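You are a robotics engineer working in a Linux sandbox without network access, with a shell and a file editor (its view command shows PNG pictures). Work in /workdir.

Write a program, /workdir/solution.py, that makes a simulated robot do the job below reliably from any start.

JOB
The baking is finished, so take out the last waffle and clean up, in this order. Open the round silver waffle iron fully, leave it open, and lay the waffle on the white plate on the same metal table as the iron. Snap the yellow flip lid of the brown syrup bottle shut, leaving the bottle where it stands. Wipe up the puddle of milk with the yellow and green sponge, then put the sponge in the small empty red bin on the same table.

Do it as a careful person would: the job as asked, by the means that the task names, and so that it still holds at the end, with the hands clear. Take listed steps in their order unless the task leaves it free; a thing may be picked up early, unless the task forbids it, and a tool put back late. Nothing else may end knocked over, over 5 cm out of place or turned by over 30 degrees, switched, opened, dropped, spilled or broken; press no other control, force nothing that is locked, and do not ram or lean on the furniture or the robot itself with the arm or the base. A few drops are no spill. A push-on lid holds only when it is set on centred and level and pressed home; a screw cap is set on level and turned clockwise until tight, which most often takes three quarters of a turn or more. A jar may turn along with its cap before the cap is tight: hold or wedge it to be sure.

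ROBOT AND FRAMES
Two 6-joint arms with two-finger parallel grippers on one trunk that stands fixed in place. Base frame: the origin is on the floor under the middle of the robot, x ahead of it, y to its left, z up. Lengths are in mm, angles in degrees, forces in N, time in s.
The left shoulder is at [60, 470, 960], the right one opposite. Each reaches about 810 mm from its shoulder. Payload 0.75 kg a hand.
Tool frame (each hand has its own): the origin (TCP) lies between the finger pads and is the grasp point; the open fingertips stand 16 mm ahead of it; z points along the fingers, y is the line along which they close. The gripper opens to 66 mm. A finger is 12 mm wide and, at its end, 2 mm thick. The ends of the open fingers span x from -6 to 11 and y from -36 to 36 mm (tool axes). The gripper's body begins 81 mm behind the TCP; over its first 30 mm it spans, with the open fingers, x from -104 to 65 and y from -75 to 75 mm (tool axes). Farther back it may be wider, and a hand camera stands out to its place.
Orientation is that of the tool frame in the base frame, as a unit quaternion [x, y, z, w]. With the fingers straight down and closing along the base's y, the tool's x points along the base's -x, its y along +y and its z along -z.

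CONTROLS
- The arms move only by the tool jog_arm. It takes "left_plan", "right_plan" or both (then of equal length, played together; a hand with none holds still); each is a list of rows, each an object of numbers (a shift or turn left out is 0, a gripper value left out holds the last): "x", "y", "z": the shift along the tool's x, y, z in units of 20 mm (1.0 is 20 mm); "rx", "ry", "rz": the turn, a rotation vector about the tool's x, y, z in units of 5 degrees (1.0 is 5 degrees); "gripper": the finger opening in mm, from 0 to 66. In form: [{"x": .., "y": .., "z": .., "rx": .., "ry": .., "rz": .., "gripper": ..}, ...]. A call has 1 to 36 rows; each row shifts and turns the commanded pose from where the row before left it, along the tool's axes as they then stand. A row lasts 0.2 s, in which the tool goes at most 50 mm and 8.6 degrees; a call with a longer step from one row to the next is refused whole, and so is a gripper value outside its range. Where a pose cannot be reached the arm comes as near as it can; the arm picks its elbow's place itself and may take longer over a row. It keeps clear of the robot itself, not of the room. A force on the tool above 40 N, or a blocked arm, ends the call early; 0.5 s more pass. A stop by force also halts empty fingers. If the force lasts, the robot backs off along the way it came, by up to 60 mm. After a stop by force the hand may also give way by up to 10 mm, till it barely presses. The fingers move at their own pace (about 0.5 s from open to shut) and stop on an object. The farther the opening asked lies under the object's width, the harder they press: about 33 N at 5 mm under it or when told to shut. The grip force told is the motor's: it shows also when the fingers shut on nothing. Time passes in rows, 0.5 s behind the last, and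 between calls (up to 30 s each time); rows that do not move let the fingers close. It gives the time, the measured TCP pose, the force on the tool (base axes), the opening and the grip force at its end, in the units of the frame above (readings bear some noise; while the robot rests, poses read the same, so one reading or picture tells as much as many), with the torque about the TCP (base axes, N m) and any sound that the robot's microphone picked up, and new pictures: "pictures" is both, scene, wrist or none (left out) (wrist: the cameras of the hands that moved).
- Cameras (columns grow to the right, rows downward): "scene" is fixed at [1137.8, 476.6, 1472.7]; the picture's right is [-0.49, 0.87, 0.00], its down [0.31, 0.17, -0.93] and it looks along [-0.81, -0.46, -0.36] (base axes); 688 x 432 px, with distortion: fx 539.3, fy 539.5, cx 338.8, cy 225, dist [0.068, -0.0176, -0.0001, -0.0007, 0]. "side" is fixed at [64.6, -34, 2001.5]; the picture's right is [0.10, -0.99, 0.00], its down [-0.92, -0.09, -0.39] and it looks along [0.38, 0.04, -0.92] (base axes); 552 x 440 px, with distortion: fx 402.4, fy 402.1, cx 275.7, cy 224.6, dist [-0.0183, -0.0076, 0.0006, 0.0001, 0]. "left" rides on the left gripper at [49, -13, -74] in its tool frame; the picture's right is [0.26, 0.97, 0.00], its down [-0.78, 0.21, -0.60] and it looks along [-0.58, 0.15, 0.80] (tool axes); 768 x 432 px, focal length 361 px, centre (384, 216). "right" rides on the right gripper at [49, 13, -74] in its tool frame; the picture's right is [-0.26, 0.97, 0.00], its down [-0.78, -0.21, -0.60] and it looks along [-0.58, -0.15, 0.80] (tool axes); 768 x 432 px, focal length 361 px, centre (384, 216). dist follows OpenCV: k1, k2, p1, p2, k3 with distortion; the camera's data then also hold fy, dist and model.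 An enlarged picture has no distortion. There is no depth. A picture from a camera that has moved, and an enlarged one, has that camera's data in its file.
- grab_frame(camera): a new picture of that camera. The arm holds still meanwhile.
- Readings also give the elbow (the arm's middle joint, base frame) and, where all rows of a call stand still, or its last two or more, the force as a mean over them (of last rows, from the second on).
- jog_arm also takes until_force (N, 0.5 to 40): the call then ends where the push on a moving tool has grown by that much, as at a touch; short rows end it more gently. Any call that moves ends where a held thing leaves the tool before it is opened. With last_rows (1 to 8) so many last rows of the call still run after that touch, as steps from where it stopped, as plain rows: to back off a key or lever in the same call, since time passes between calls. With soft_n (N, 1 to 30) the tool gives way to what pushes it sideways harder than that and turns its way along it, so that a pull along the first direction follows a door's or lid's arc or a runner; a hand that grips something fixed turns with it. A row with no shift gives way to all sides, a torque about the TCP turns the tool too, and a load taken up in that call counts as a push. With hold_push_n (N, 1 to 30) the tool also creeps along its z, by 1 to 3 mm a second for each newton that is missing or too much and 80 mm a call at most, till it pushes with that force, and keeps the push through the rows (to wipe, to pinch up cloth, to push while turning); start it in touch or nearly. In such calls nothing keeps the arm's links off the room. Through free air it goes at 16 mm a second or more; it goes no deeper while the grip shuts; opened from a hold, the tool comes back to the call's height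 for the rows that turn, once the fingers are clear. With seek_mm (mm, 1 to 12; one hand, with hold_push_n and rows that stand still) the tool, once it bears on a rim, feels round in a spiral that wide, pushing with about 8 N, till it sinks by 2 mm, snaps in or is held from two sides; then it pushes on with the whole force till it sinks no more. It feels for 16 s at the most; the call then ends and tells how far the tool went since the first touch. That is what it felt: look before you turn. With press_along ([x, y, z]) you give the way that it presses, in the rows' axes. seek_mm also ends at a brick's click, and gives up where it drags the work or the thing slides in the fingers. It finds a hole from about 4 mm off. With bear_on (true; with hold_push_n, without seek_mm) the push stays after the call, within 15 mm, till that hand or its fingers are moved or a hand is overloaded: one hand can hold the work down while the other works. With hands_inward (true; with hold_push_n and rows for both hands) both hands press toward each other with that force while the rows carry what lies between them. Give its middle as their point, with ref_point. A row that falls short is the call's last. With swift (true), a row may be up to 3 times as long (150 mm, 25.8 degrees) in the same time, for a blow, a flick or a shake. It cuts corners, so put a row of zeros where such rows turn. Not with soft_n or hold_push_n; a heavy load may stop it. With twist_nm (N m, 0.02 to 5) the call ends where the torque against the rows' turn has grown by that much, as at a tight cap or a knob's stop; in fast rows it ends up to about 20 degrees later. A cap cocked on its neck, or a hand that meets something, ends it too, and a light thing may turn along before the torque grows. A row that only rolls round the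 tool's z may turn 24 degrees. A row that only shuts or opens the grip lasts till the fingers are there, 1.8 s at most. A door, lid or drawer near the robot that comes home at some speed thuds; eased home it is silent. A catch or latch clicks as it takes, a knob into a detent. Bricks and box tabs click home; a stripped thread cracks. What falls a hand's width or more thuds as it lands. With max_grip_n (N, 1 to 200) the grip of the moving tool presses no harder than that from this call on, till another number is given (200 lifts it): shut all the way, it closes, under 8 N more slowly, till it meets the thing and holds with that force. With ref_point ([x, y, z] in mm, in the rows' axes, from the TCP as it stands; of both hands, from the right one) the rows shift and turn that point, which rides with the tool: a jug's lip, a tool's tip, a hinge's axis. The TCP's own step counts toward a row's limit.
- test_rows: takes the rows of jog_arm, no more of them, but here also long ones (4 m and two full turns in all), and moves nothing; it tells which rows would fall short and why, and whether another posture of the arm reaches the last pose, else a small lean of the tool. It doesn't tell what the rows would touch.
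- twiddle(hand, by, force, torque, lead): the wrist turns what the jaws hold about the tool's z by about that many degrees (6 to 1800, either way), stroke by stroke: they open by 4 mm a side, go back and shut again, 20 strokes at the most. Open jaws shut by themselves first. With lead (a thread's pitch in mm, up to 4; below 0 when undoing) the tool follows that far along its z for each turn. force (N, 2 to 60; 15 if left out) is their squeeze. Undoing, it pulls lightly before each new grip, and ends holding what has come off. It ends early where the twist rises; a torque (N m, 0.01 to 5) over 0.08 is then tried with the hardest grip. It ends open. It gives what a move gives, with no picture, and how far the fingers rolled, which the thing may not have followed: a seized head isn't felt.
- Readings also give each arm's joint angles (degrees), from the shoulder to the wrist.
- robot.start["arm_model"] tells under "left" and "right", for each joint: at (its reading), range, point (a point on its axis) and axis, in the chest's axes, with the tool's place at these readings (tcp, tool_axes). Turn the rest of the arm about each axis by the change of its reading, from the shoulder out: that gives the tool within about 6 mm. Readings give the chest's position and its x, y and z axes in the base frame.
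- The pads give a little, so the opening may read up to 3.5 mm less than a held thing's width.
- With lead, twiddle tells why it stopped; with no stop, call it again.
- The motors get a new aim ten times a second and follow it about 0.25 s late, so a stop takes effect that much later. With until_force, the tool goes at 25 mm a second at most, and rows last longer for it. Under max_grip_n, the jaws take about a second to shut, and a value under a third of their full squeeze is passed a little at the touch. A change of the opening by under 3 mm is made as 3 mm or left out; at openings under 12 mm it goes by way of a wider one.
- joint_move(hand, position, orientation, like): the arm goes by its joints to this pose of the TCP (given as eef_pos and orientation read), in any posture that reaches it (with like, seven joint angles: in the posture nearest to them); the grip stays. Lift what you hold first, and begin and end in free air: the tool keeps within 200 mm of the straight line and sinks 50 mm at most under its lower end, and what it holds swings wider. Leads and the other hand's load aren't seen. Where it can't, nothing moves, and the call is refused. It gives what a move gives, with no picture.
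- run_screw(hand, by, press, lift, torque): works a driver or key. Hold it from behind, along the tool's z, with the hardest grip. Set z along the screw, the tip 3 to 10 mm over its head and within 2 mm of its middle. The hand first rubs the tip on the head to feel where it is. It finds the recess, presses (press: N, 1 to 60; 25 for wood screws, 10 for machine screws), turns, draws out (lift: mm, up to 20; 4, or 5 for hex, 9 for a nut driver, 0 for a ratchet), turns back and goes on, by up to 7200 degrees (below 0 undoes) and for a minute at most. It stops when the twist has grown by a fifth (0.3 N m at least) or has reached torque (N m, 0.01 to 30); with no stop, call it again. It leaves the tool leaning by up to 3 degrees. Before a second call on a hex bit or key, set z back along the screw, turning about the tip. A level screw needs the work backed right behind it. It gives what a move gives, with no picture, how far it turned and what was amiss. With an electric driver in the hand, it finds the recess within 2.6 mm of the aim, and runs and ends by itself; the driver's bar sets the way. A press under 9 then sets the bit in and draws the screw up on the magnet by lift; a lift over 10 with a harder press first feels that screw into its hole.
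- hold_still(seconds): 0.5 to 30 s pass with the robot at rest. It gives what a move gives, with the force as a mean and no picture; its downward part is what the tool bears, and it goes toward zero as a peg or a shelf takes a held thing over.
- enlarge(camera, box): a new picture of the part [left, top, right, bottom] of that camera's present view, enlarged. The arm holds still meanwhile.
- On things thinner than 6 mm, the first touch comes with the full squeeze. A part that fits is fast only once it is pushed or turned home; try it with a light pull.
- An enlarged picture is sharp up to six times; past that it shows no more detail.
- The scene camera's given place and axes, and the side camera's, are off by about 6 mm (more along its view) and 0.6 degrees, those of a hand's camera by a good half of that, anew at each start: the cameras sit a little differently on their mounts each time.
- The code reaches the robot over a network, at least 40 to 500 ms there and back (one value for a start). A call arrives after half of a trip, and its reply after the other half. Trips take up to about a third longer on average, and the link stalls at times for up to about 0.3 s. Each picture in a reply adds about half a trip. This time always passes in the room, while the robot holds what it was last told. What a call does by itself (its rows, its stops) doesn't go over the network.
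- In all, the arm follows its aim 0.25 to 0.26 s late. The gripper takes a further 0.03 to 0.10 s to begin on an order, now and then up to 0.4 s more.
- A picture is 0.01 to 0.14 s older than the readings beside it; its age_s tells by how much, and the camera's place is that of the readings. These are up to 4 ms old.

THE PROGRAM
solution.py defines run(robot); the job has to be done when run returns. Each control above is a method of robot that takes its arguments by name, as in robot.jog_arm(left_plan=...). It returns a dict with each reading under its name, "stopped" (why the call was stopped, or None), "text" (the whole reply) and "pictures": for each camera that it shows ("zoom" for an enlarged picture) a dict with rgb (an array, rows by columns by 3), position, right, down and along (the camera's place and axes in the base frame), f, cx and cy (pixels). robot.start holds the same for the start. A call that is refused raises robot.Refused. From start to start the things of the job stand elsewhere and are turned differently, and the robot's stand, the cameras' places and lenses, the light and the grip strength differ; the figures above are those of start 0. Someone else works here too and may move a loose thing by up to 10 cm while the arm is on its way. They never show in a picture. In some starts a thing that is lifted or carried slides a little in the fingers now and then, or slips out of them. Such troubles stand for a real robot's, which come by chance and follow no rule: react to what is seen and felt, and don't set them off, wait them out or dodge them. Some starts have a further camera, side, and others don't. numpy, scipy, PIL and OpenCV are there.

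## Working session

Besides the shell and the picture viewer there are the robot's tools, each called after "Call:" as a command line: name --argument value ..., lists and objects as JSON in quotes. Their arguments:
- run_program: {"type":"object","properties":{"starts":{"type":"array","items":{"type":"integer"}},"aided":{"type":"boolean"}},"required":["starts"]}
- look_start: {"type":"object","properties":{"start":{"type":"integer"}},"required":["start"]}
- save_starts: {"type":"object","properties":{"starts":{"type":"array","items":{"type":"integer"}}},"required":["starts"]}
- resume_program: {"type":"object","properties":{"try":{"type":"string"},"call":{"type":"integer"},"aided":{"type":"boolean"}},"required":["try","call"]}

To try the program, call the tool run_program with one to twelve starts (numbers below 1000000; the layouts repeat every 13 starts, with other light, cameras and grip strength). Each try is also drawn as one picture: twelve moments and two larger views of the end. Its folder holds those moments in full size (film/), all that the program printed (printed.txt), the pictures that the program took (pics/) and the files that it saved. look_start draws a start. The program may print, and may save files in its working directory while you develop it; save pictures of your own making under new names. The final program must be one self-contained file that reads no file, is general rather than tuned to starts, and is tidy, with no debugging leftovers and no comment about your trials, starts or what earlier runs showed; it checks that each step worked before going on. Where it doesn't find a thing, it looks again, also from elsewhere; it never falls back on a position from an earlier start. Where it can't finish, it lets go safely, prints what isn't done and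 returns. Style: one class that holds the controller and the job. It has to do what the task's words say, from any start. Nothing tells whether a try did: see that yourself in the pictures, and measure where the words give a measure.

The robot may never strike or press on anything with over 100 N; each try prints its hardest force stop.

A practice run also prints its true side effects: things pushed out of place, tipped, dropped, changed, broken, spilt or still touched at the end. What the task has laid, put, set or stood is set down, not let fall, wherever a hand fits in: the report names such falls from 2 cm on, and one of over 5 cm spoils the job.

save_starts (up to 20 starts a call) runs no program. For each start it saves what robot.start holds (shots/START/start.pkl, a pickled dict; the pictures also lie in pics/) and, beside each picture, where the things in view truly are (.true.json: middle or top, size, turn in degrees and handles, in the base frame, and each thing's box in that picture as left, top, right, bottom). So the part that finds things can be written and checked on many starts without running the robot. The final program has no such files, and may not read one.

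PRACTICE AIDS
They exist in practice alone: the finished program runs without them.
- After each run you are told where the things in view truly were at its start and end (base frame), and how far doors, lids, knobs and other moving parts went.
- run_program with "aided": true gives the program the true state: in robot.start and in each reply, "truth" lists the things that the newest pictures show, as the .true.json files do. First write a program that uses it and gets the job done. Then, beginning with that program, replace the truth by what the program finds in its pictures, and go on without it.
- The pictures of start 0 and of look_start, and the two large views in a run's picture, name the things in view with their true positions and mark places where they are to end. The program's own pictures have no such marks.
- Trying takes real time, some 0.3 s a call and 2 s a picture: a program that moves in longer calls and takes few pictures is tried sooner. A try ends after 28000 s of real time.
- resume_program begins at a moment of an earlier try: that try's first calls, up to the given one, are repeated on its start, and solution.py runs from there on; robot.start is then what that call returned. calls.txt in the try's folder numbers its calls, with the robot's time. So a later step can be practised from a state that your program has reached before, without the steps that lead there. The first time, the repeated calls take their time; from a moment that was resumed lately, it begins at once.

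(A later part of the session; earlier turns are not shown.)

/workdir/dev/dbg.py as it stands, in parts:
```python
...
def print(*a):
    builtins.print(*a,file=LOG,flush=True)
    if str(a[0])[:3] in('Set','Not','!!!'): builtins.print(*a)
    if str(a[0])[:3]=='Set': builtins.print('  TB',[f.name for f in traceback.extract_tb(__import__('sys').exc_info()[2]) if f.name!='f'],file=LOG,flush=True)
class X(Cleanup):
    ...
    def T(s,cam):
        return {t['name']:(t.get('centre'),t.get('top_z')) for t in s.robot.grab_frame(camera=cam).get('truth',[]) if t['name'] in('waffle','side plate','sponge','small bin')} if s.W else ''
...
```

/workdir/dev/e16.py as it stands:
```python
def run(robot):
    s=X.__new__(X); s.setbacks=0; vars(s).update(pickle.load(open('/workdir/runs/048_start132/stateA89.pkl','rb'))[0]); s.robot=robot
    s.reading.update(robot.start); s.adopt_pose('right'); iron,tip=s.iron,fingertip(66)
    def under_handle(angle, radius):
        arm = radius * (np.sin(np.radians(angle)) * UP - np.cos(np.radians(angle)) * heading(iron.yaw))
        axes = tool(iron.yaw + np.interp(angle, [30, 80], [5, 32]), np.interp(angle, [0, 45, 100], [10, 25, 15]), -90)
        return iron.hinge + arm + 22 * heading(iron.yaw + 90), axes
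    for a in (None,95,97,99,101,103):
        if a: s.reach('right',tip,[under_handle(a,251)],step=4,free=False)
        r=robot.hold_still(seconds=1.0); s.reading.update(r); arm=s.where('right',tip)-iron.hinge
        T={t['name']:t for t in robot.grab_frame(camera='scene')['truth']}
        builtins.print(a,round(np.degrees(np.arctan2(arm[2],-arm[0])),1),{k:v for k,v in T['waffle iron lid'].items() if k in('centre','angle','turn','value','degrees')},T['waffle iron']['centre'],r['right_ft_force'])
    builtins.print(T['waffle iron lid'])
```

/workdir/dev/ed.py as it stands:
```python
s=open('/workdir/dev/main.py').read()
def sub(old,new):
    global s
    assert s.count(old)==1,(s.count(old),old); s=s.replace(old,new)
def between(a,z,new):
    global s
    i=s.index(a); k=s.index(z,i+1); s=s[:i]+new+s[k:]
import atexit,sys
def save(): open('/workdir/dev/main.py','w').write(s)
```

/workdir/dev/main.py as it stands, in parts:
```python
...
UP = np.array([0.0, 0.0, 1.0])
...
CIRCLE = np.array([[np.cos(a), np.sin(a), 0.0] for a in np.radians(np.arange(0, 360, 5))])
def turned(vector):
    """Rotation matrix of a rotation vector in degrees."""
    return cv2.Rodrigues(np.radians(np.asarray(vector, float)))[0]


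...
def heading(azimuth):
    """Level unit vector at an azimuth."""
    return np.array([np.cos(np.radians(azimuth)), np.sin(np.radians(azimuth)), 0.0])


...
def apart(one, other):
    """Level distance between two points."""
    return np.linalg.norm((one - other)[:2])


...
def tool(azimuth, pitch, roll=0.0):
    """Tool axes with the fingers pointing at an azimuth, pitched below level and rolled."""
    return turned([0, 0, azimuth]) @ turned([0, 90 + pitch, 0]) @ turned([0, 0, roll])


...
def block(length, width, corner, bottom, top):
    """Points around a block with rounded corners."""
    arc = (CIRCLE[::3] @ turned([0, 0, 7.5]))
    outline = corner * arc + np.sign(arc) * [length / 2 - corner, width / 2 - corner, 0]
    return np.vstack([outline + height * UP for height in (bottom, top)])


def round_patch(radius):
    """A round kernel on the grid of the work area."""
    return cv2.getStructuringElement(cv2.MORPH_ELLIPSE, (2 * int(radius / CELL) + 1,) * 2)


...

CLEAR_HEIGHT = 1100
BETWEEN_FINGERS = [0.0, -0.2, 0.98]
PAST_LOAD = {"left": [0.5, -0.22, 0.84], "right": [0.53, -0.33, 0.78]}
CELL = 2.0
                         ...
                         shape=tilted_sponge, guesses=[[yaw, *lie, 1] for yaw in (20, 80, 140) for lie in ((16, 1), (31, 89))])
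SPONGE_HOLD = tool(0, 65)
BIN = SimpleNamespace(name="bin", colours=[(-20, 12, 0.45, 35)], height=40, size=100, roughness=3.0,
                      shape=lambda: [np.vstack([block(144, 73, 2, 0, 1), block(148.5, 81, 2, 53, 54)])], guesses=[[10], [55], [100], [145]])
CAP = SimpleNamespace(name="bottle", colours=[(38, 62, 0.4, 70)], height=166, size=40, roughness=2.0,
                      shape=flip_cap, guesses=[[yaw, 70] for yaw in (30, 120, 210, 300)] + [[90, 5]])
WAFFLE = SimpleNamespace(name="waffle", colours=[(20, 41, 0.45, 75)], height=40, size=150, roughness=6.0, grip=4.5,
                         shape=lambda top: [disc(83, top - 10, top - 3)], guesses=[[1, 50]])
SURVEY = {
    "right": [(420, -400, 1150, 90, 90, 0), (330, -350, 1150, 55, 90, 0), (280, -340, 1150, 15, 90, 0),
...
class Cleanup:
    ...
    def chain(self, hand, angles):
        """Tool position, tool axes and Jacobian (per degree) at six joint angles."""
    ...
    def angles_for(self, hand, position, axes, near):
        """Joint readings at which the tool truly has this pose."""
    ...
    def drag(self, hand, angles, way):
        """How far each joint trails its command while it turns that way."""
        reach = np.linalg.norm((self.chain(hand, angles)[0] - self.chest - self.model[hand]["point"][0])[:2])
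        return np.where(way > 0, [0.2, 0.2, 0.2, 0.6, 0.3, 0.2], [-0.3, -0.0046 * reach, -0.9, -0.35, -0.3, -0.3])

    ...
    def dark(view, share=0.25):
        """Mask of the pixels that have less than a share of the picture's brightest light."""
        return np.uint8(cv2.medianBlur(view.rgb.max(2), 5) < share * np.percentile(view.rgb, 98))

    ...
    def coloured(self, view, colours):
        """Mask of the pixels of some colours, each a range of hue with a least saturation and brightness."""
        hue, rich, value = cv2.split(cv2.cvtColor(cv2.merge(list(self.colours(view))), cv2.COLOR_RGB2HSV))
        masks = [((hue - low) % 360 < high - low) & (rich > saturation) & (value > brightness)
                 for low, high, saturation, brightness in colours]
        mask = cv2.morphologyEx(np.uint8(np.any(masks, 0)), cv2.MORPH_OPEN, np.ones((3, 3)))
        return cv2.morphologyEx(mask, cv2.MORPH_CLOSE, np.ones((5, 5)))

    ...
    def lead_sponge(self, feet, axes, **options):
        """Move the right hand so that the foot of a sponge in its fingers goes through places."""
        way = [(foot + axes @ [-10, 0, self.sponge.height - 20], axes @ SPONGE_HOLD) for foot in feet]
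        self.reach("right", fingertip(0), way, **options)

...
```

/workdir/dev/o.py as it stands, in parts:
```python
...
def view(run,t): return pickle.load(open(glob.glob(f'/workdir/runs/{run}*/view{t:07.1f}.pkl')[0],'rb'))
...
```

Call:
resume_program --try "048_start132" --call 82 --aided true

```text
start 132: the program ran to its end; ended at 128 s after 17 calls; force stops 0; side effects: iron lid is still touched; sponge was laid on the spill, not wiped over it; picture: runs/054_start132/film.png
truly, at the start (base frame, mm): waffle iron lid middle [480.0, -100.0, 925.0], turned to -0.0 degrees (shut 0.0, open 100.0); side plate middle [392.0, 193.0, 860.0], turned 168.0 degrees; maple flavour bottle flip lid middle [340.0, -164.0, 1037.0], turned to 70.0 degrees (shut 0.0, open 150.0); sponge middle [355.0, -348.0, 866.0]; red bin top [505.0, -310.0, 854.0], turned -90.0 degrees; maple flavour bottle middle [340.0, -180.0, 933.0], turned 0.0 degrees; small bin middle [505.0, -310.0, 878.0], turned -90.0 degrees
truly, at the end (base frame, mm): waffle iron lid middle [669.0, -96.0, 1025.0], turned to 100.0 degrees (shut 0.0, open 100.0); waffle middle [507.0, -100.0, 903.0]; side plate middle [392.0, 193.0, 860.0], turned 168.0 degrees; maple flavour bottle flip lid middle [340.0, -164.0, 1037.0], turned to 70.0 degrees (shut 0.0, open 150.0); sponge middle [355.0, -348.0, 866.0]; red bin top [505.0, -310.0, 854.0], turned -90.0 degrees; browning dial middle [695.0, -95.0, 1009.0], turned to 0.0 degrees (shut 0.0, open 240.0); front pull cord middle [632.0, -31.0, 956.0]; rear pull cord middle [630.0, -10.0, 958.0]; lid pull block middle [630.0, 40.0, 868.0], turned -89.0 degrees; waffle iron cord middle [769.0, -68.0, 860.0]; waffle iron middle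 [500.0, -100.0, 882.0], turned -89.0 degrees; paper towel middle [758.0, -68.0, 853.0], its own corners [[565.0, 62.0, 867.0], [576.0, -202.0, 851.0], [947.0, -204.0, 850.0], [949.0, 65.0, 854.0]], 99% lying open; batter tub middle [708.0, 137.0, 895.0], turned -90.0 degrees; waffle iron plug middle [883.0, -88.0, 870.0], turned -7.0 degrees; paper towel middle [728.0, -290.0, 850.0], its own corners [[558.0, -180.0, 850.0], [558.0, -400.0, 850.0], [898.0, -400.0, 850.0], [898.0, -180.0, 850.0]], 100% lying open
truly, parts that move: waffle iron lid turns from 0 (shut) to 100 (open) degrees: -0 at the start, -0 to 100 on the way, 100 at the end; maple flavour bottle flip lid turns from 0 (shut) to 150 (open) degrees: 70 at the start, 70 to 70 on the way, 70 at the end; browning dial turns from 0 (shut) to 240 (open) degrees: 0 at the start, 0 to 0 on the way, 0 at the end
None 93.1 {'centre': [629.0, -100.0, 1032.0]} [484.0, -100.0, 876.0] [-17.8, -13.5, -9.0]
95 97.7 {'centre': [647.0, -100.0, 1027.0]} [485.0, -100.0, 876.0] [-19.7, -13.2, -7.1]
97 99.3 {'centre': [651.0, -97.0, 1027.0]} [489.0, -105.0, 877.0] [-25.3, -14.9, -10.1]
99 100.9 {'centre': [657.0, -97.0, 1027.0]} [493.0, -102.0, 877.0] [-23.0, -12.6, -5.7]
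101 103.0 {'centre': [663.0, -96.0, 1026.0]} [498.0, -101.0, 879.0] [-27.4, -16.3, -10.2]
103 105.0 {'centre': [669.0, -96.0, 1025.0]} [500.0, -100.0, 882.0] [-27.2, -14.1, -8.3]
{'name': 'waffle iron lid', 'centre': [669.0, -96.0, 1025.0], 'handles': [[696.0, -95.0, 1144.0]], 'moves': 'turns', 'axis': [-0.02, 1.0, 0.0], 'pivot': [623.0, -97.0, 906.0], 'now': 100.0, 'shut_open': [0.0, 100.0]}
```

```bash
cd /workdir; python3 - <<'E'
s=open('dev/e16.py').read()
s=s.replace("for a in (None,95,97,99,101,103):","for a in (89,84,91,84,93,84,95,84,97,84):").replace("if k in('centre','angle','turn','value','degrees')","if k=='now'").replace("    builtins.print(T['waffle iron lid'])\n","").replace(",r['right_ft_force']","")
open('dev/e16.py','w').write(s)
E
dev/mk e16
```

```text
(no output)
```

Call:
resume_program --try "048_start132" --call 81 --aided true

```text
start 132: the program ran to its end; ended at 155 s after 30 calls; force stops 0; side effects: iron lid is still touched; sponge was laid on the spill, not wiped over it; picture: runs/055_start132/film.png
truly, at the start (base frame, mm): waffle iron lid middle [480.0, -100.0, 925.0], turned to -0.0 degrees (shut 0.0, open 100.0); side plate middle [392.0, 193.0, 860.0], turned 168.0 degrees; maple flavour bottle flip lid middle [340.0, -164.0, 1037.0], turned to 70.0 degrees (shut 0.0, open 150.0); sponge middle [355.0, -348.0, 866.0]; red bin top [505.0, -310.0, 854.0], turned -90.0 degrees; maple flavour bottle middle [340.0, -180.0, 933.0], turned 0.0 degrees; small bin middle [505.0, -310.0, 878.0], turned -90.0 degrees
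truly, at the end (base frame, mm): waffle iron lid middle [613.0, -100.0, 1034.0], turned to 85.0 degrees (shut 0.0, open 100.0); waffle middle [490.0, -100.0, 897.0]; side plate middle [392.0, 193.0, 860.0], turned 168.0 degrees; maple flavour bottle flip lid middle [340.0, -164.0, 1037.0], turned to 70.0 degrees (shut 0.0, open 150.0); sponge middle [355.0, -348.0, 866.0]; red bin top [505.0, -310.0, 854.0], turned -90.0 degrees; browning dial middle [643.0, -100.0, 1026.0], turned to 0.0 degrees (shut 0.0, open 240.0); front pull cord middle [582.0, -31.0, 957.0]; rear pull cord middle [587.0, -12.0, 958.0]; waffle iron middle [484.0, -100.0, 876.0], turned -90.0 degrees; lid pull block middle [630.0, 40.0, 868.0], turned -90.0 degrees; waffle iron cord middle [755.0, -74.0, 862.0]; maple flavour bottle middle [340.0, -180.0, 933.0], turned 0.0 degrees; paper towel middle [754.0, -69.0, 851.0], its own corners [[560.0, 66.0, 852.0], [560.0, -204.0, 851.0], [949.0, -203.0, 850.0], [946.0, 66.0, 854.0]], 100% lying open; batter tub middle [708.0, 137.0, 895.0], turned -90.0 degrees; small bin middle [505.0, -310.0, 878.0], turned -90.0 degrees
truly, parts that move: waffle iron lid turns from 0 (shut) to 100 (open) degrees: -0 at the start, -0 to 98.6 on the way, 85 at the end; maple flavour bottle flip lid turns from 0 (shut) to 150 (open) degrees: 70 at the start, 70 to 70 on the way, 70 at the end; browning dial turns from 0 (shut) to 240 (open) degrees: 0 at the start, 0 to 0 on the way, 0 at the end
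89 91.5 {'now': 90.5} [484.0, -100.0, 876.0]
84 85.5 {'now': 84.8} [484.0, -100.0, 876.0]
91 92.9 {'now': 92.0} [484.0, -100.0, 876.0]
84 85.9 {'now': 85.0} [484.0, -100.0, 876.0]
93 95.1 {'now': 94.2} [484.0, -100.0, 876.0]
84 85.5 {'now': 84.6} [484.0, -100.0, 876.0]
95 97.1 {'now': 96.2} [484.0, -100.0, 876.0]
84 85.7 {'now': 84.9} [484.0, -100.0, 876.0]
97 99.4 {'now': 98.6} [484.0, -100.0, 876.0]
84 85.6 {'now': 85.0} [484.0, -100.0, 876.0]
```

```bash
cd /workdir; awk 'length>120{print NR": "length}' dev/main.py | tr '\n' ' '; python3 -m pyflakes dev/main.py 2>&1 | head; python3 - <<'E'
import ast,re
s=open('/workdir/dev/main.py').read(); t=ast.parse(s)
for n in ast.walk(t):
    if isinstance(n,ast.FunctionDef):
        if len(re.findall(r'\b'+n.name+r'\b',s))<2: print('unused',n.name)
for n in t.body+[m for c in t.body if isinstance(c,ast.ClassDef) for m in c.body]:
    if isinstance(n,ast.FunctionDef) and not ast.get_docstring(n): print('nodoc',n.name)
for n in set(re.findall(r'\b[A-Z][A-Z_]+\b',s))|set(re.findall(r'self\.(\w+)',s)):
    if len(re.findall(r'\b'+n+r'\b',s))<2: print('once',n)
E
awk 'length>120{print NR": "$0}' dev/main.py
```

```text
110: 146 111: 127 114: 140 270: 124 355: 128 381: 123 503: 126 514: 125 563: 121 601: 126 627: 121 631: 129 667: 132 675: 130 753: 122 802: 129 841: 132 851: 124 920: 132 923: 127 949: 121 965: 121 
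python3.13: No module named pyflakes
unused run
unused __init__
nodoc __init__
once ZYX
once QJ
once MORPH_ELLIPSE
once BORDER_REPLICATE
once CHAIN_APPROX_NONE
once INTER_LINEAR
110: SPONGE = SimpleNamespace(name="sponge", colours=[(90, 165, 0.17, 30), (40, 90, 0.42, 50), (40, 90, 0.28, 215)], height=20, size=75, roughness=2.5,
111:                          shape=tilted_sponge, guesses=[[yaw, *lie, 1] for yaw in (20, 80, 140) for lie in ((16, 1), (31, 89))])
114:                       shape=lambda: [np.vstack([block(144, 73, 2, 0, 1), block(148.5, 81, 2, 53, 54)])], guesses=[[10], [55], [100], [145]])
270:                 self.lead[hand] += (self.drag(hand, angles, change) - self.lead[hand]) * (1 - np.exp(-np.abs(change) / 0.3))
355:                 chain.append(self.angles_for(hand, start + part * (position - start), facing @ turned(part * swing), chain[-1]))
381:             view.hidden = cv2.dilate(self.dark(view) | self.coloured(view, self.held[hand].colours), np.ones((11, 11))) > 0
503:             if min(sizes) > 0.8 * radius and area > 0.7 * np.prod(sizes) and np.all((ring >= 0) & (ring < metal.shape[::-1])):
514:             return np.linalg.lstsq(np.vstack(across), np.hstack([a @ s[0].eye for a, s in zip(across, some)]), rcond=None)[0]
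563:         return np.min([(pixels @ side[:, :2].T + side[:, 2]).max(1) for side in sides], 0) / self.optics[view.hand][0, 0]
601:             round_edge = cv2.filter2D(np.float32(slope.real), -1, ring[0]) + cv2.filter2D(np.float32(slope.imag), -1, ring[1])
627:         """Points of the outlined smooth patch that hides the table's slots, and of hidden places next to it, or None."""
631:             count, labels = cv2.connectedComponents(cv2.morphologyEx(np.uint8(relief > -depth), cv2.MORPH_OPEN, round_patch(23)))
667:             unlike, whole = (cv2.GaussianBlur(part, (0, 0), 3.5) for part in (layers[..., 0].var(0), (layers[..., 0] ** 2).mean(0)))
675:         return SimpleNamespace(foot=np.r_[points.mean(0)[:2], self.table], top=points) if len(points) * CELL ** 2 > 7000 else None
753:             axes = tool(iron.yaw + np.interp(angle, [30, 80], [5, 32]), np.interp(angle, [0, 45, 100], [10, 25, 15]), -90)
802:         lead([(-radius - 4, -2, 55, 40), (-66, -3, 55, 40), (-56, -2, 42, 40), (-56, -2, 42, 29), (-56, -2, 42, 19)], free=False)
841:         lead([(-57 - shallow, 14, 45, 34), (-70, 15, 55, 34), (-84, 20, 62, 34), (-98, 29, 62, 34), (-115, 70, 55, 34)], free=False)
851:         return bool(plate) and apart(waffle.foot, plate.foot) < 30 and np.percentile(waffle.top[:, 2], 90) < self.table + 40
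920:         axes = turned([0, 0, fit.yaw]) @ turned([0, pitch, 0]) @ turned([roll - 90 * quarters, 0, 0]) @ turned([0, 0, 180 * halves])
923:         return SimpleNamespace(middle=middle, foot=middle - up / 2 * axes[:, 2], axes=axes, flat=flat, width=across, height=up)
949:         """Get the fingertips, which barely span the sponge, past its edges: one pushes it while the other comes down."""
965:         self.lead_sponge([sponge.foot + 70 * UP, sponge.foot + 34 * sponge.axes[:, 2]], sponge.axes, opening=66, step=15)
```

```bash
cd /workdir; cat > /tmp/p.py <<'E'
exec(open('/workdir/dev/ed.py').read())
between('SPONGE = SimpleNamespace','CAP = SimpleNamespace','''SPONGE_HOLD = tool(0, 65)
SPONGE = SimpleNamespace(name="sponge", colours=[(90, 165, 0.17, 30), (40, 90, 0.42, 50), (40, 90, 0.28, 215)],
                         height=20, size=75, roughness=2.5, shape=tilted_sponge,
                         guesses=[[yaw, *lie, 1] for yaw in (20, 80, 140) for lie in ((16, 1), (31, 89))])
BIN = SimpleNamespace(name="bin", colours=[(-20, 12, 0.45, 35)], height=40, size=100, roughness=3.0,
                      shape=lambda: [np.vstack([block(144, 73, 2, 0, 1), block(148.5, 81, 2, 53, 54)])],
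                      guesses=[[10], [55], [100], [145]])
''')
sub('''                self.lead[hand] += (self.drag(hand, angles, change) - self.lead[hand]) * (1 - np.exp(-np.abs(change) / 0.3))
''','''                taken_up = 1 - np.exp(-np.abs(change) / 0.3)
                self.lead[hand] += taken_up * (self.drag(hand, angles, change) - self.lead[hand])
''')
sub('''                chain.append(self.angles_for(hand, start + part * (position - start), facing @ turned(part * swing), chain[-1]))
''','''                between = start + part * (position - start), facing @ turned(part * swing)
                chain.append(self.angles_for(hand, *between, chain[-1]))
''')
sub('''            view.hidden = cv2.dilate(self.dark(view) | self.coloured(view, self.held[hand].colours), np.ones((11, 11))) > 0
''','''            in_hand = self.dark(view) | self.coloured(view, self.held[hand].colours)
            view.hidden = cv2.dilate(in_hand, np.ones((11, 11))) > 0
''')
sub('''            if min(sizes) > 0.8 * radius and area > 0.7 * np.prod(sizes) and np.all((ring >= 0) & (ring < metal.shape[::-1])):
                if metal[ring[:, 1], ring[:, 0]].mean() > 0.9:
                    spots.append((np.array(middle), radius))
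''','''            oval = min(sizes) > 0.8 * radius and area > 0.7 * np.prod(sizes)
            in_view = np.all((ring >= 0) & (ring < metal.shape[::-1]))
            if oval and in_view and metal[ring[:, 1], ring[:, 0]].mean() > 0.9:
                spots.append((np.array(middle), radius))
''')
sub('''            return np.linalg.lstsq(np.vstack(across), np.hstack([a @ s[0].eye for a, s in zip(across, some)]), rcond=None)[0]
''','''            offsets = [flatten @ view.eye for flatten, (view, _, _) in zip(across, some)]
            return np.linalg.lstsq(np.vstack(across), np.hstack(offsets), rcond=None)[0]
''')
sub('''        return np.min([(pixels @ side[:, :2].T + side[:, 2]).max(1) for side in sides], 0) / self.optics[view.hand][0, 0]
''','''        outside = np.min([(pixels @ side[:, :2].T + side[:, 2]).max(1) for side in sides], 0)
        return outside / self.optics[view.hand][0, 0]
''')
sub('''            round_edge = cv2.filter2D(np.float32(slope.real), -1, ring[0]) + cv2.filter2D(np.float32(slope.imag), -1, ring[1])
''','''            round_edge = (cv2.filter2D(np.float32(slope.real), -1, ring[0])
                          + cv2.filter2D(np.float32(slope.imag), -1, ring[1]))
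''')
sub("Points of the outlined smooth patch that hides the table's slots, and of hidden places next to it, or None.","Points of the outlined smooth patch that hides the table's slots, and of hidden places by it, or None.")
sub('''            count, labels = cv2.connectedComponents(cv2.morphologyEx(np.uint8(relief > -depth), cv2.MORPH_OPEN, round_patch(23)))
''','''            smooth = cv2.morphologyEx(np.uint8(relief > -depth), cv2.MORPH_OPEN, round_patch(23))
            count, labels = cv2.connectedComponents(smooth)
''')
sub('''            unlike, whole = (cv2.GaussianBlur(part, (0, 0), 3.5) for part in (layers[..., 0].var(0), (layers[..., 0] ** 2).mean(0)))
''','''            unlike = cv2.GaussianBlur(layers[..., 0].var(0), (0, 0), 3.5)
            whole = cv2.GaussianBlur((layers[..., 0] ** 2).mean(0), (0, 0), 3.5)
''')
sub('''        return SimpleNamespace(foot=np.r_[points.mean(0)[:2], self.table], top=points) if len(points) * CELL ** 2 > 7000 else None
''','''        if len(points) * CELL ** 2 < 7000:
            return None
        return SimpleNamespace(foot=np.r_[points.mean(0)[:2], self.table], top=points)
''')
sub('''            axes = tool(iron.yaw + np.interp(angle, [30, 80], [5, 32]), np.interp(angle, [0, 45, 100], [10, 25, 15]), -90)
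            return iron.hinge + arm + 22 * heading(iron.yaw + 90), axes
''','''            aside, pitch = np.interp(angle, [30, 80], [5, 32]), np.interp(angle, [0, 45, 100], [10, 25, 15])
            return iron.hinge + arm + 22 * heading(iron.yaw + 90), tool(iron.yaw + aside, pitch, -90)
''')
sub('''(-56, -2, 42, 29), (-56, -2, 42, 19)], free=False)''','''(-56, -2, 42, 29), (-56, -2, 42, 19)],
             free=False)''')
sub('''(-98, 29, 62, 34), (-115, 70, 55, 34)], free=False)''','''(-98, 29, 62, 34),
              (-115, 70, 55, 34)], free=False)''')
sub('''        return bool(plate) and apart(waffle.foot, plate.foot) < 30 and np.percentile(waffle.top[:, 2], 90) < self.table + 40
''','''        flat = np.percentile(waffle.top[:, 2], 90) < self.table + 40
        return flat and bool(plate) and apart(waffle.foot, plate.foot) < 30
''')
sub('''        axes = turned([0, 0, fit.yaw]) @ turned([0, pitch, 0]) @ turned([roll - 90 * quarters, 0, 0]) @ turned([0, 0, 180 * halves])
''','''        axes = Rotation.from_euler("ZYX", [fit.yaw, pitch, roll - 90 * quarters], degrees=True).as_matrix()
        axes = axes @ turned([0, 0, 180 * halves])
''')
sub('''        return SimpleNamespace(middle=middle, foot=middle - up / 2 * axes[:, 2], axes=axes, flat=flat, width=across, height=up)
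''','''        foot = middle - up / 2 * axes[:, 2]
        return SimpleNamespace(middle=middle, foot=foot, axes=axes, flat=flat, width=across, height=up)
''')
sub("past its edges: one pushes it while the other comes down.","past its edges: one pushes it as the other comes down.")
sub('''        self.lead_sponge([sponge.foot + 70 * UP, sponge.foot + 34 * sponge.axes[:, 2]], sponge.axes, opening=66, step=15)
''','''        above = [sponge.foot + 70 * UP, sponge.foot + 34 * sponge.axes[:, 2]]
        self.lead_sponge(above, sponge.axes, opening=66, step=15)
''')
sub('''    arc = (CIRCLE[::3] @ turned([0, 0, 7.5]))''','''    arc = CIRCLE[::3] @ turned([0, 0, 7.5])''')
sub('''CLEAR_HEIGHT = 1100
BETWEEN_FINGERS''','''CLEAR_HEIGHT = 1100
# Lines of sight in a hand camera's axes, for an empty and for a loaded hand.
BETWEEN_FINGERS''')
sub('''SPONGE = SimpleNamespace''','''# A thing is known by its colours (hue from, hue to, least saturation, least brightness) and its shape.
# A fit of the shape begins at each of the guesses: a yaw, then the shape's own arguments.
SPONGE = SimpleNamespace''')
sub('''SURVEY = {''','''# Places of the hands above the table: x, y, z, azimuth, pitch and roll.
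SURVEY = {''')
save()
E
python3 /tmp/p.py; awk 'length>120{print NR": "$0}' dev/main.py; dev/mk
```

```text
(no output)
```

Call:
run_program --starts '[133,134,135,136,137,138,139,140,141,142,143,144]'

```text
start 133: the program ran to its end; ended at 395 s after 266 calls; force stops 0; side effects: none; picture: runs/056_start133/film.png
truly, at the start (base frame, mm): waffle iron lid middle [480.0, -100.0, 925.0], turned to -0.0 degrees (shut 0.0, open 100.0); side plate middle [414.0, 192.0, 860.0], turned -152.0 degrees; maple flavour bottle flip lid middle [340.0, -164.0, 1037.0], turned to 70.0 degrees (shut 0.0, open 150.0); sponge middle [353.0, -369.0, 866.0]; red bin top [496.0, -324.0, 854.0], turned 2.0 degrees; maple flavour bottle middle [340.0, -180.0, 933.0], turned 0.0 degrees; small bin middle [496.0, -324.0, 878.0], turned 2.0 degrees
truly, at the end (base frame, mm): waffle iron lid middle [647.0, -100.0, 1027.0], turned to 100.0 degrees (shut 0.0, open 100.0); waffle middle [414.0, 193.0, 866.0]; side plate middle [414.0, 193.0, 860.0], turned -151.0 degrees; maple flavour bottle flip lid middle [340.0, -180.0, 1021.0], turned to -0.0 degrees (shut 0.0, open 150.0); sponge middle [492.0, -328.0, 870.0]; red bin top [496.0, -324.0, 854.0], turned 2.0 degrees; maple flavour bottle middle [340.0, -180.0, 933.0], turned 0.0 degrees; small bin middle [496.0, -324.0, 878.0], turned 2.0 degrees
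truly, parts that move: waffle iron lid turns from 0 (shut) to 100 (open) degrees: -0 at the start, -0 to 100 on the way, 100 at the end; maple flavour bottle flip lid turns from 0 (shut) to 150 (open) degrees: 70 at the start, -0 to 70 on the way, -0 at the end; browning dial turns from 0 (shut) to 240 (open) degrees: 0 at the start, 0 to 0 on the way, 0 at the end

start 134: the program ran to its end; ended at 521 s after 263 calls; force stops 0; side effects: none; picture: runs/056_start134/film.png
truly, at the start (base frame, mm): waffle iron lid middle [480.0, -100.0, 925.0], turned to -0.0 degrees (shut 0.0, open 100.0); side plate middle [395.0, 70.0, 860.0], turned -90.0 degrees; maple flavour bottle flip lid middle [340.0, -164.0, 1037.0], turned to 70.0 degrees (shut 0.0, open 150.0); sponge middle [361.0, -354.0, 866.0]; red bin top [505.0, -310.0, 854.0], turned -90.0 degrees; maple flavour bottle middle [340.0, -180.0, 933.0], turned 0.0 degrees; small bin middle [505.0, -310.0, 878.0], turned -90.0 degrees
truly, at the end (base frame, mm): waffle iron lid middle [647.0, -100.0, 1027.0], turned to 100.0 degrees (shut 0.0, open 100.0); waffle middle [397.0, 70.0, 866.0]; side plate middle [395.0, 70.0, 860.0], turned -90.0 degrees; maple flavour bottle flip lid middle [340.0, -180.0, 1021.0], turned to -0.0 degrees (shut 0.0, open 150.0); sponge middle [520.0, -309.0, 871.0]; red bin top [505.0, -310.0, 854.0], turned -90.0 degrees; maple flavour bottle middle [340.0, -180.0, 933.0], turned 0.0 degrees; small bin middle [505.0, -310.0, 878.0], turned -90.0 degrees
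truly, parts that move: waffle iron lid turns from 0 (shut) to 100 (open) degrees: -0 at the start, -0 to 100 on the way, 100 at the end; maple flavour bottle flip lid turns from 0 (shut) to 150 (open) degrees: 70 at the start, -0 to 70 on the way, -0 at the end; browning dial turns from 0 (shut) to 240 (open) degrees: 0 at the start, 0 to 0 on the way, 0 at the end

start 135: the program ran to its end; ended at 407 s after 264 calls; force stops 0; side effects: none; picture: runs/056_start135/film.png
truly, at the start (base frame, mm): waffle iron lid middle [480.0, -100.0, 925.0], turned to -0.0 degrees (shut 0.0, open 100.0); side plate middle [395.0, 70.0, 860.0], turned -90.0 degrees; maple flavour bottle flip lid middle [340.0, -164.0, 1037.0], turned to 70.0 degrees (shut 0.0, open 150.0); sponge middle [370.0, -360.0, 866.0]; red bin top [511.0, -323.0, 854.0], turned -177.0 degrees; maple flavour bottle middle [340.0, -180.0, 933.0], turned 0.0 degrees; small bin middle [511.0, -323.0, 878.0], turned -177.0 degrees
truly, at the end (base frame, mm): waffle iron lid middle [647.0, -100.0, 1028.0], turned to 100.0 degrees (shut 0.0, open 100.0); waffle middle [394.0, 71.0, 866.0]; side plate middle [394.0, 72.0, 860.0], turned -90.0 degrees; maple flavour bottle flip lid middle [340.0, -180.0, 1021.0], turned to -0.0 degrees (shut 0.0, open 150.0); sponge middle [509.0, -324.0, 870.0]; red bin top [509.0, -323.0, 854.0], turned -177.0 degrees; maple flavour bottle middle [340.0, -180.0, 933.0], turned 0.0 degrees; small bin middle [509.0, -323.0, 878.0], turned -177.0 degrees
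truly, parts that move: waffle iron lid turns from 0 (shut) to 100 (open) degrees: -0 at the start, -0 to 100 on the way, 100 at the end; maple flavour bottle flip lid turns from 0 (shut) to 150 (open) degrees: 70 at the start, -0 to 70 on the way, -0 at the end; browning dial turns from 0 (shut) to 240 (open) degrees: 0 at the start, 0 to 0 on the way, 0 at the end

start 136: the program ran to its end; ended at 394 s after 263 calls; force stops 0; side effects: none; picture: runs/056_start136/film.png
truly, at the start (base frame, mm): waffle iron lid middle [480.0, -100.0, 925.0], turned to -0.0 degrees (shut 0.0, open 100.0); side plate middle [439.0, 143.0, 860.0], turned 86.0 degrees; maple flavour bottle flip lid middle [340.0, -164.0, 1037.0], turned to 70.0 degrees (shut 0.0, open 150.0); sponge middle [370.0, -360.0, 866.0]; red bin top [505.0, -310.0, 854.0], turned -90.0 degrees; maple flavour bottle middle [340.0, -180.0, 933.0], turned 0.0 degrees; small bin middle [505.0, -310.0, 878.0], turned -90.0 degrees
truly, at the end (base frame, mm): waffle iron lid middle [647.0, -100.0, 1027.0], turned to 100.0 degrees (shut 0.0, open 100.0); waffle middle [441.0, 141.0, 866.0]; side plate middle [440.0, 142.0, 860.0], turned 86.0 degrees; maple flavour bottle flip lid middle [340.0, -180.0, 1021.0], turned to -0.0 degrees (shut 0.0, open 150.0); sponge middle [497.0, -310.0, 870.0]; red bin top [506.0, -310.0, 854.0], turned -90.0 degrees; maple flavour bottle middle [340.0, -180.0, 933.0], turned 0.0 degrees; small bin middle [506.0, -310.0, 878.0], turned -90.0 degrees
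truly, parts that move: waffle iron lid turns from 0 (shut) to 100 (open) degrees: -0 at the start, -0 to 100 on the way, 100 at the end; maple flavour bottle flip lid turns from 0 (shut) to 150 (open) degrees: 70 at the start, -0 to 70 on the way, -0 at the end; browning dial turns from 0 (shut) to 240 (open) degrees: 0 at the start, 0 to 0 on the way, 0 at the end

start 137: the program ran to its end; ended at 444 s after 266 calls; force stops 0; side effects: none; picture: runs/056_start137/film.png
truly, at the start (base frame, mm): waffle iron lid middle [480.0, -100.0, 925.0], turned to -0.0 degrees (shut 0.0, open 100.0); side plate middle [395.0, 70.0, 860.0], turned -90.0 degrees; maple flavour bottle flip lid middle [340.0, -164.0, 1037.0], turned to 70.0 degrees (shut 0.0, open 150.0); sponge middle [354.0, -355.0, 866.0]; red bin top [505.0, -310.0, 854.0], turned -90.0 degrees; maple flavour bottle middle [340.0, -180.0, 933.0], turned 0.0 degrees; small bin middle [505.0, -310.0, 878.0], turned -90.0 degrees
truly, at the end (base frame, mm): waffle iron lid middle [647.0, -100.0, 1027.0], turned to 100.0 degrees (shut 0.0, open 100.0); waffle middle [392.0, 71.0, 866.0]; side plate middle [394.0, 71.0, 860.0], turned -90.0 degrees; maple flavour bottle flip lid middle [340.0, -180.0, 1021.0], turned to -0.0 degrees (shut 0.0, open 150.0); sponge middle [514.0, -307.0, 871.0]; red bin top [508.0, -309.0, 854.0], turned -91.0 degrees; maple flavour bottle middle [340.0, -180.0, 933.0], turned 0.0 degrees; small bin middle [508.0, -309.0, 878.0], turned -91.0 degrees
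truly, parts that move: waffle iron lid turns from 0 (shut) to 100 (open) degrees: -0 at the start, -0 to 100 on the way, 100 at the end; maple flavour bottle flip lid turns from 0 (shut) to 150 (open) degrees: 70 at the start, -0 to 70 on the way, -0 at the end; browning dial turns from 0 (shut) to 240 (open) degrees: 0 at the start, 0 to 0 on the way, 0 at the end

start 138: the program ran to its end; ended at 468 s after 288 calls; force stops 0; side effects: none; picture: runs/056_start138/film.png
truly, at the start (base frame, mm): waffle iron lid middle [480.0, -100.0, 925.0], turned to -0.0 degrees (shut 0.0, open 100.0); side plate middle [385.0, 133.0, 860.0], turned -84.0 degrees; maple flavour bottle flip lid middle [340.0, -164.0, 1037.0], turned to 70.0 degrees (shut 0.0, open 150.0); sponge middle [370.0, -360.0, 866.0]; red bin top [505.0, -310.0, 854.0], turned -90.0 degrees; maple flavour bottle middle [340.0, -180.0, 933.0], turned 0.0 degrees; small bin middle [505.0, -310.0, 878.0], turned -90.0 degrees
truly, at the end (base frame, mm): waffle iron lid middle [647.0, -100.0, 1027.0], turned to 100.0 degrees (shut 0.0, open 100.0); waffle middle [386.0, 132.0, 866.0]; side plate middle [385.0, 134.0, 860.0], turned -83.0 degrees; maple flavour bottle flip lid middle [340.0, -180.0, 1021.0], turned to -0.0 degrees (shut 0.0, open 150.0); sponge middle [502.0, -305.0, 870.0]; red bin top [510.0, -308.0, 854.0], turned -90.0 degrees; maple flavour bottle middle [340.0, -180.0, 933.0], turned 0.0 degrees; small bin middle [510.0, -308.0, 878.0], turned -90.0 degrees
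truly, parts that move: waffle iron lid turns from 0 (shut) to 100 (open) degrees: -0 at the start, -0 to 100 on the way, 100 at the end; maple flavour bottle flip lid turns from 0 (shut) to 150 (open) degrees: 70 at the start, -0 to 70 on the way, -0 at the end; browning dial turns from 0 (shut) to 240 (open) degrees: 0 at the start, 0 to 0 on the way, 0 at the end

start 139: the program ran to its end; ended at 492 s after 306 calls; force stops 1, the hardest at 40 N; side effects: none; picture: runs/056_start139/film.png
truly, at the start (base frame, mm): waffle iron lid middle [480.0, -100.0, 925.0], turned to -0.0 degrees (shut 0.0, open 100.0); side plate middle [423.0, 150.0, 860.0], turned 163.0 degrees; maple flavour bottle flip lid middle [340.0, -164.0, 1037.0], turned to 70.0 degrees (shut 0.0, open 150.0); sponge middle [370.0, -360.0, 866.0]; red bin top [502.0, -316.0, 854.0], turned -177.0 degrees; maple flavour bottle middle [340.0, -180.0, 933.0], turned 0.0 degrees; small bin middle [502.0, -316.0, 878.0], turned -177.0 degrees
truly, at the end (base frame, mm): waffle iron lid middle [647.0, -100.0, 1028.0], turned to 100.0 degrees (shut 0.0, open 100.0); waffle middle [420.0, 152.0, 866.0]; side plate middle [423.0, 152.0, 860.0], turned 164.0 degrees; maple flavour bottle flip lid middle [340.0, -180.0, 1021.0], turned to -0.0 degrees (shut 0.0, open 150.0); sponge middle [501.0, -322.0, 870.0]; red bin top [502.0, -316.0, 854.0], turned -177.0 degrees; maple flavour bottle middle [340.0, -180.0, 933.0], turned 0.0 degrees; small bin middle [502.0, -316.0, 878.0], turned -177.0 degrees
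truly, parts that move: waffle iron lid turns from 0 (shut) to 100 (open) degrees: -0 at the start, -0 to 100 on the way, 100 at the end; maple flavour bottle flip lid turns from 0 (shut) to 150 (open) degrees: 70 at the start, -0 to 70 on the way, -0 at the end; browning dial turns from 0 (shut) to 240 (open) degrees: 0 at the start, 0 to 0 on the way, 0 at the end
Setback in opening the waffle iron: the right arm was stopped

start 140: the program ran to its end; ended at 402 s after 251 calls; force stops 0; side effects: none; picture: runs/056_start140/film.png
truly, at the start (base frame, mm): waffle iron lid middle [480.0, -150.0, 925.0], turned to -0.0 degrees (shut 0.0, open 100.0); side plate middle [374.0, 98.0, 860.0], turned 3.0 degrees; maple flavour bottle flip lid middle [340.0, -214.0, 1037.0], turned to 70.0 degrees (shut 0.0, open 150.0); sponge middle [360.0, -397.0, 866.0]; red bin top [505.0, -360.0, 854.0], turned -90.0 degrees; maple flavour bottle middle [340.0, -230.0, 933.0], turned 0.0 degrees; small bin middle [505.0, -360.0, 878.0], turned -90.0 degrees; browning dial middle [490.0, -150.0, 954.0], turned to 0.0 degrees (shut 0.0, open 240.0); skewer fork middle [632.0, 624.0, 871.0], turned -91.0 degrees
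truly, at the end (base frame, mm): waffle iron lid middle [647.0, -150.0, 1027.0], turned to 100.0 degrees (shut 0.0, open 100.0); waffle middle [371.0, 94.0, 866.0]; side plate middle [375.0, 97.0, 860.0], turned 3.0 degrees; maple flavour bottle flip lid middle [340.0, -230.0, 1021.0], turned to -0.0 degrees (shut 0.0, open 150.0); sponge middle [495.0, -359.0, 871.0]; red bin top [505.0, -360.0, 854.0], turned -90.0 degrees; maple flavour bottle middle [340.0, -230.0, 933.0], turned 0.0 degrees; small bin middle [505.0, -360.0, 878.0], turned -90.0 degrees; waffle iron middle [485.0, -150.0, 876.0], turned -90.0 degrees
truly, parts that move: waffle iron lid turns from 0 (shut) to 100 (open) degrees: -0 at the start, -0 to 100 on the way, 100 at the end; maple flavour bottle flip lid turns from 0 (shut) to 150 (open) degrees: 70 at the start, -0 to 70 on the way, -0 at the end; browning dial turns from 0 (shut) to 240 (open) degrees: 0 at the start, 0 to 0 on the way, 0 at the end

start 141: the program ran to its end; ended at 414 s after 266 calls; force stops 0; side effects: none; picture: runs/056_start141/film.png
truly, at the start (base frame, mm): waffle iron lid middle [480.0, -100.0, 925.0], turned to -0.0 degrees (shut 0.0, open 100.0); side plate middle [416.0, 135.0, 860.0], turned -167.0 degrees; maple flavour bottle flip lid middle [340.0, -164.0, 1037.0], turned to 70.0 degrees (shut 0.0, open 150.0); sponge middle [352.0, -364.0, 866.0]; red bin top [505.0, -310.0, 854.0], turned -90.0 degrees; maple flavour bottle middle [340.0, -180.0, 933.0], turned 0.0 degrees; small bin middle [505.0, -310.0, 878.0], turned -90.0 degrees
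truly, at the end (base frame, mm): waffle iron lid middle [646.0, -100.0, 1027.0], turned to 100.0 degrees (shut 0.0, open 100.0); waffle middle [419.0, 135.0, 866.0]; side plate middle [417.0, 134.0, 860.0], turned -168.0 degrees; maple flavour bottle flip lid middle [340.0, -180.0, 1021.0], turned to -0.0 degrees (shut 0.0, open 150.0); sponge middle [498.0, -309.0, 871.0]; red bin top [507.0, -310.0, 854.0], turned -90.0 degrees; maple flavour bottle middle [340.0, -180.0, 933.0], turned 0.0 degrees; small bin middle [507.0, -310.0, 878.0], turned -90.0 degrees
truly, parts that move: waffle iron lid turns from 0 (shut) to 100 (open) degrees: -0 at the start, -0 to 100 on the way, 100 at the end; maple flavour bottle flip lid turns from 0 (shut) to 150 (open) degrees: 70 at the start, -0 to 70 on the way, -0 at the end; browning dial turns from 0 (shut) to 240 (open) degrees: 0 at the start, 0 to 0 on the way, 0 at the end

start 142: the program ran to its end; ended at 520 s after 296 calls; force stops 0; side effects: none; picture: runs/056_start142/film.png
truly, at the start (base frame, mm): waffle iron lid middle [480.0, -100.0, 925.0], turned to -0.0 degrees (shut 0.0, open 100.0); side plate middle [427.0, 142.0, 860.0], turned 89.0 degrees; maple flavour bottle flip lid middle [340.0, -164.0, 1037.0], turned to 70.0 degrees (shut 0.0, open 150.0); sponge middle [352.0, -355.0, 866.0]; red bin top [518.0, -315.0, 854.0], turned -84.0 degrees; maple flavour bottle middle [340.0, -180.0, 933.0], turned 0.0 degrees; small bin middle [518.0, -315.0, 878.0], turned -84.0 degrees
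truly, at the end (base frame, mm): waffle iron lid middle [647.0, -99.0, 1027.0], turned to 100.0 degrees (shut 0.0, open 100.0); waffle middle [423.0, 141.0, 866.0]; side plate middle [426.0, 144.0, 860.0], turned 89.0 degrees; maple flavour bottle flip lid middle [340.0, -180.0, 1021.0], turned to -0.0 degrees (shut 0.0, open 150.0); sponge middle [513.0, -315.0, 871.0]; red bin top [521.0, -315.0, 854.0], turned -84.0 degrees; maple flavour bottle middle [340.0, -180.0, 933.0], turned 0.0 degrees; small bin middle [521.0, -315.0, 878.0], turned -84.0 degrees
truly, parts that move: waffle iron lid turns from 0 (shut) to 100 (open) degrees: -0 at the start, -0 to 100 on the way, 100 at the end; maple flavour bottle flip lid turns from 0 (shut) to 150 (open) degrees: 70 at the start, -0 to 70 on the way, -0 at the end; browning dial turns from 0 (shut) to 240 (open) degrees: 0 at the start, 0 to 0 on the way, 0 at the end
Setback in laying the waffle on the plate: the waffle is not in the fingers

start 143: the program ran to its end; ended at 530 s after 288 calls; force stops 0; side effects: none; picture: runs/056_start143/film.png
truly, at the start (base frame, mm): waffle iron lid middle [480.0, -100.0, 925.0], turned to -0.0 degrees (shut 0.0, open 100.0); side plate middle [395.0, 70.0, 860.0], turned -90.0 degrees; maple flavour bottle flip lid middle [340.0, -164.0, 1037.0], turned to 70.0 degrees (shut 0.0, open 150.0); sponge middle [356.0, -369.0, 866.0]; red bin top [514.0, -327.0, 854.0], turned -87.0 degrees; maple flavour bottle middle [340.0, -180.0, 933.0], turned 0.0 degrees; small bin middle [514.0, -327.0, 878.0], turned -87.0 degrees
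truly, at the end (base frame, mm): waffle iron lid middle [647.0, -99.0, 1027.0], turned to 100.0 degrees (shut 0.0, open 100.0); waffle middle [395.0, 71.0, 866.0]; side plate middle [394.0, 71.0, 860.0], turned -90.0 degrees; maple flavour bottle flip lid middle [340.0, -180.0, 1021.0], turned to -0.0 degrees (shut 0.0, open 150.0); sponge middle [508.0, -326.0, 871.0]; red bin top [517.0, -327.0, 854.0], turned -87.0 degrees; maple flavour bottle middle [340.0, -180.0, 933.0], turned 0.0 degrees; small bin middle [517.0, -327.0, 878.0], turned -87.0 degrees
truly, parts that move: waffle iron lid turns from 0 (shut) to 100 (open) degrees: -0 at the start, -0 to 100 on the way, 100 at the end; maple flavour bottle flip lid turns from 0 (shut) to 150 (open) degrees: 70 at the start, -0 to 70 on the way, -0 at the end; browning dial turns from 0 (shut) to 240 (open) degrees: 0 at the start, 0 to 0 on the way, 0 at the end

start 144: the program ran to its end; ended at 388 s after 263 calls; force stops 0; side effects: none; picture: runs/056_start144/film.png
truly, at the start (base frame, mm): waffle iron lid middle [480.0, -100.0, 925.0], turned to -0.0 degrees (shut 0.0, open 100.0); side plate middle [419.0, 186.0, 860.0], turned 0.0 degrees; maple flavour bottle flip lid middle [340.0, -164.0, 1037.0], turned to 70.0 degrees (shut 0.0, open 150.0); sponge middle [351.0, -355.0, 866.0]; red bin top [497.0, -321.0, 854.0], turned -166.0 degrees; maple flavour bottle middle [340.0, -180.0, 933.0], turned 0.0 degrees; small bin middle [497.0, -321.0, 878.0], turned -166.0 degrees
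truly, at the end (base frame, mm): waffle iron lid middle [648.0, -99.0, 1028.0], turned to 100.0 degrees (shut 0.0, open 100.0); waffle middle [416.0, 186.0, 866.0]; side plate middle [419.0, 187.0, 860.0], turned 0.0 degrees; maple flavour bottle flip lid middle [340.0, -180.0, 1021.0], turned to -0.0 degrees (shut 0.0, open 150.0); sponge middle [501.0, -332.0, 870.0]; red bin top [498.0, -321.0, 854.0], turned -166.0 degrees; maple flavour bottle middle [340.0, -180.0, 933.0], turned 0.0 degrees; small bin middle [498.0, -321.0, 878.0], turned -166.0 degrees
truly, parts that move: waffle iron lid turns from 0 (shut) to 100 (open) degrees: -0 at the start, -0 to 100 on the way, 100 at the end; maple flavour bottle flip lid turns from 0 (shut) to 150 (open) degrees: 70 at the start, -0 to 70 on the way, -0 at the end; browning dial turns from 0 (shut) to 240 (open) degrees: 0 at the start, 0 to 0 on the way, 0 at the end
```

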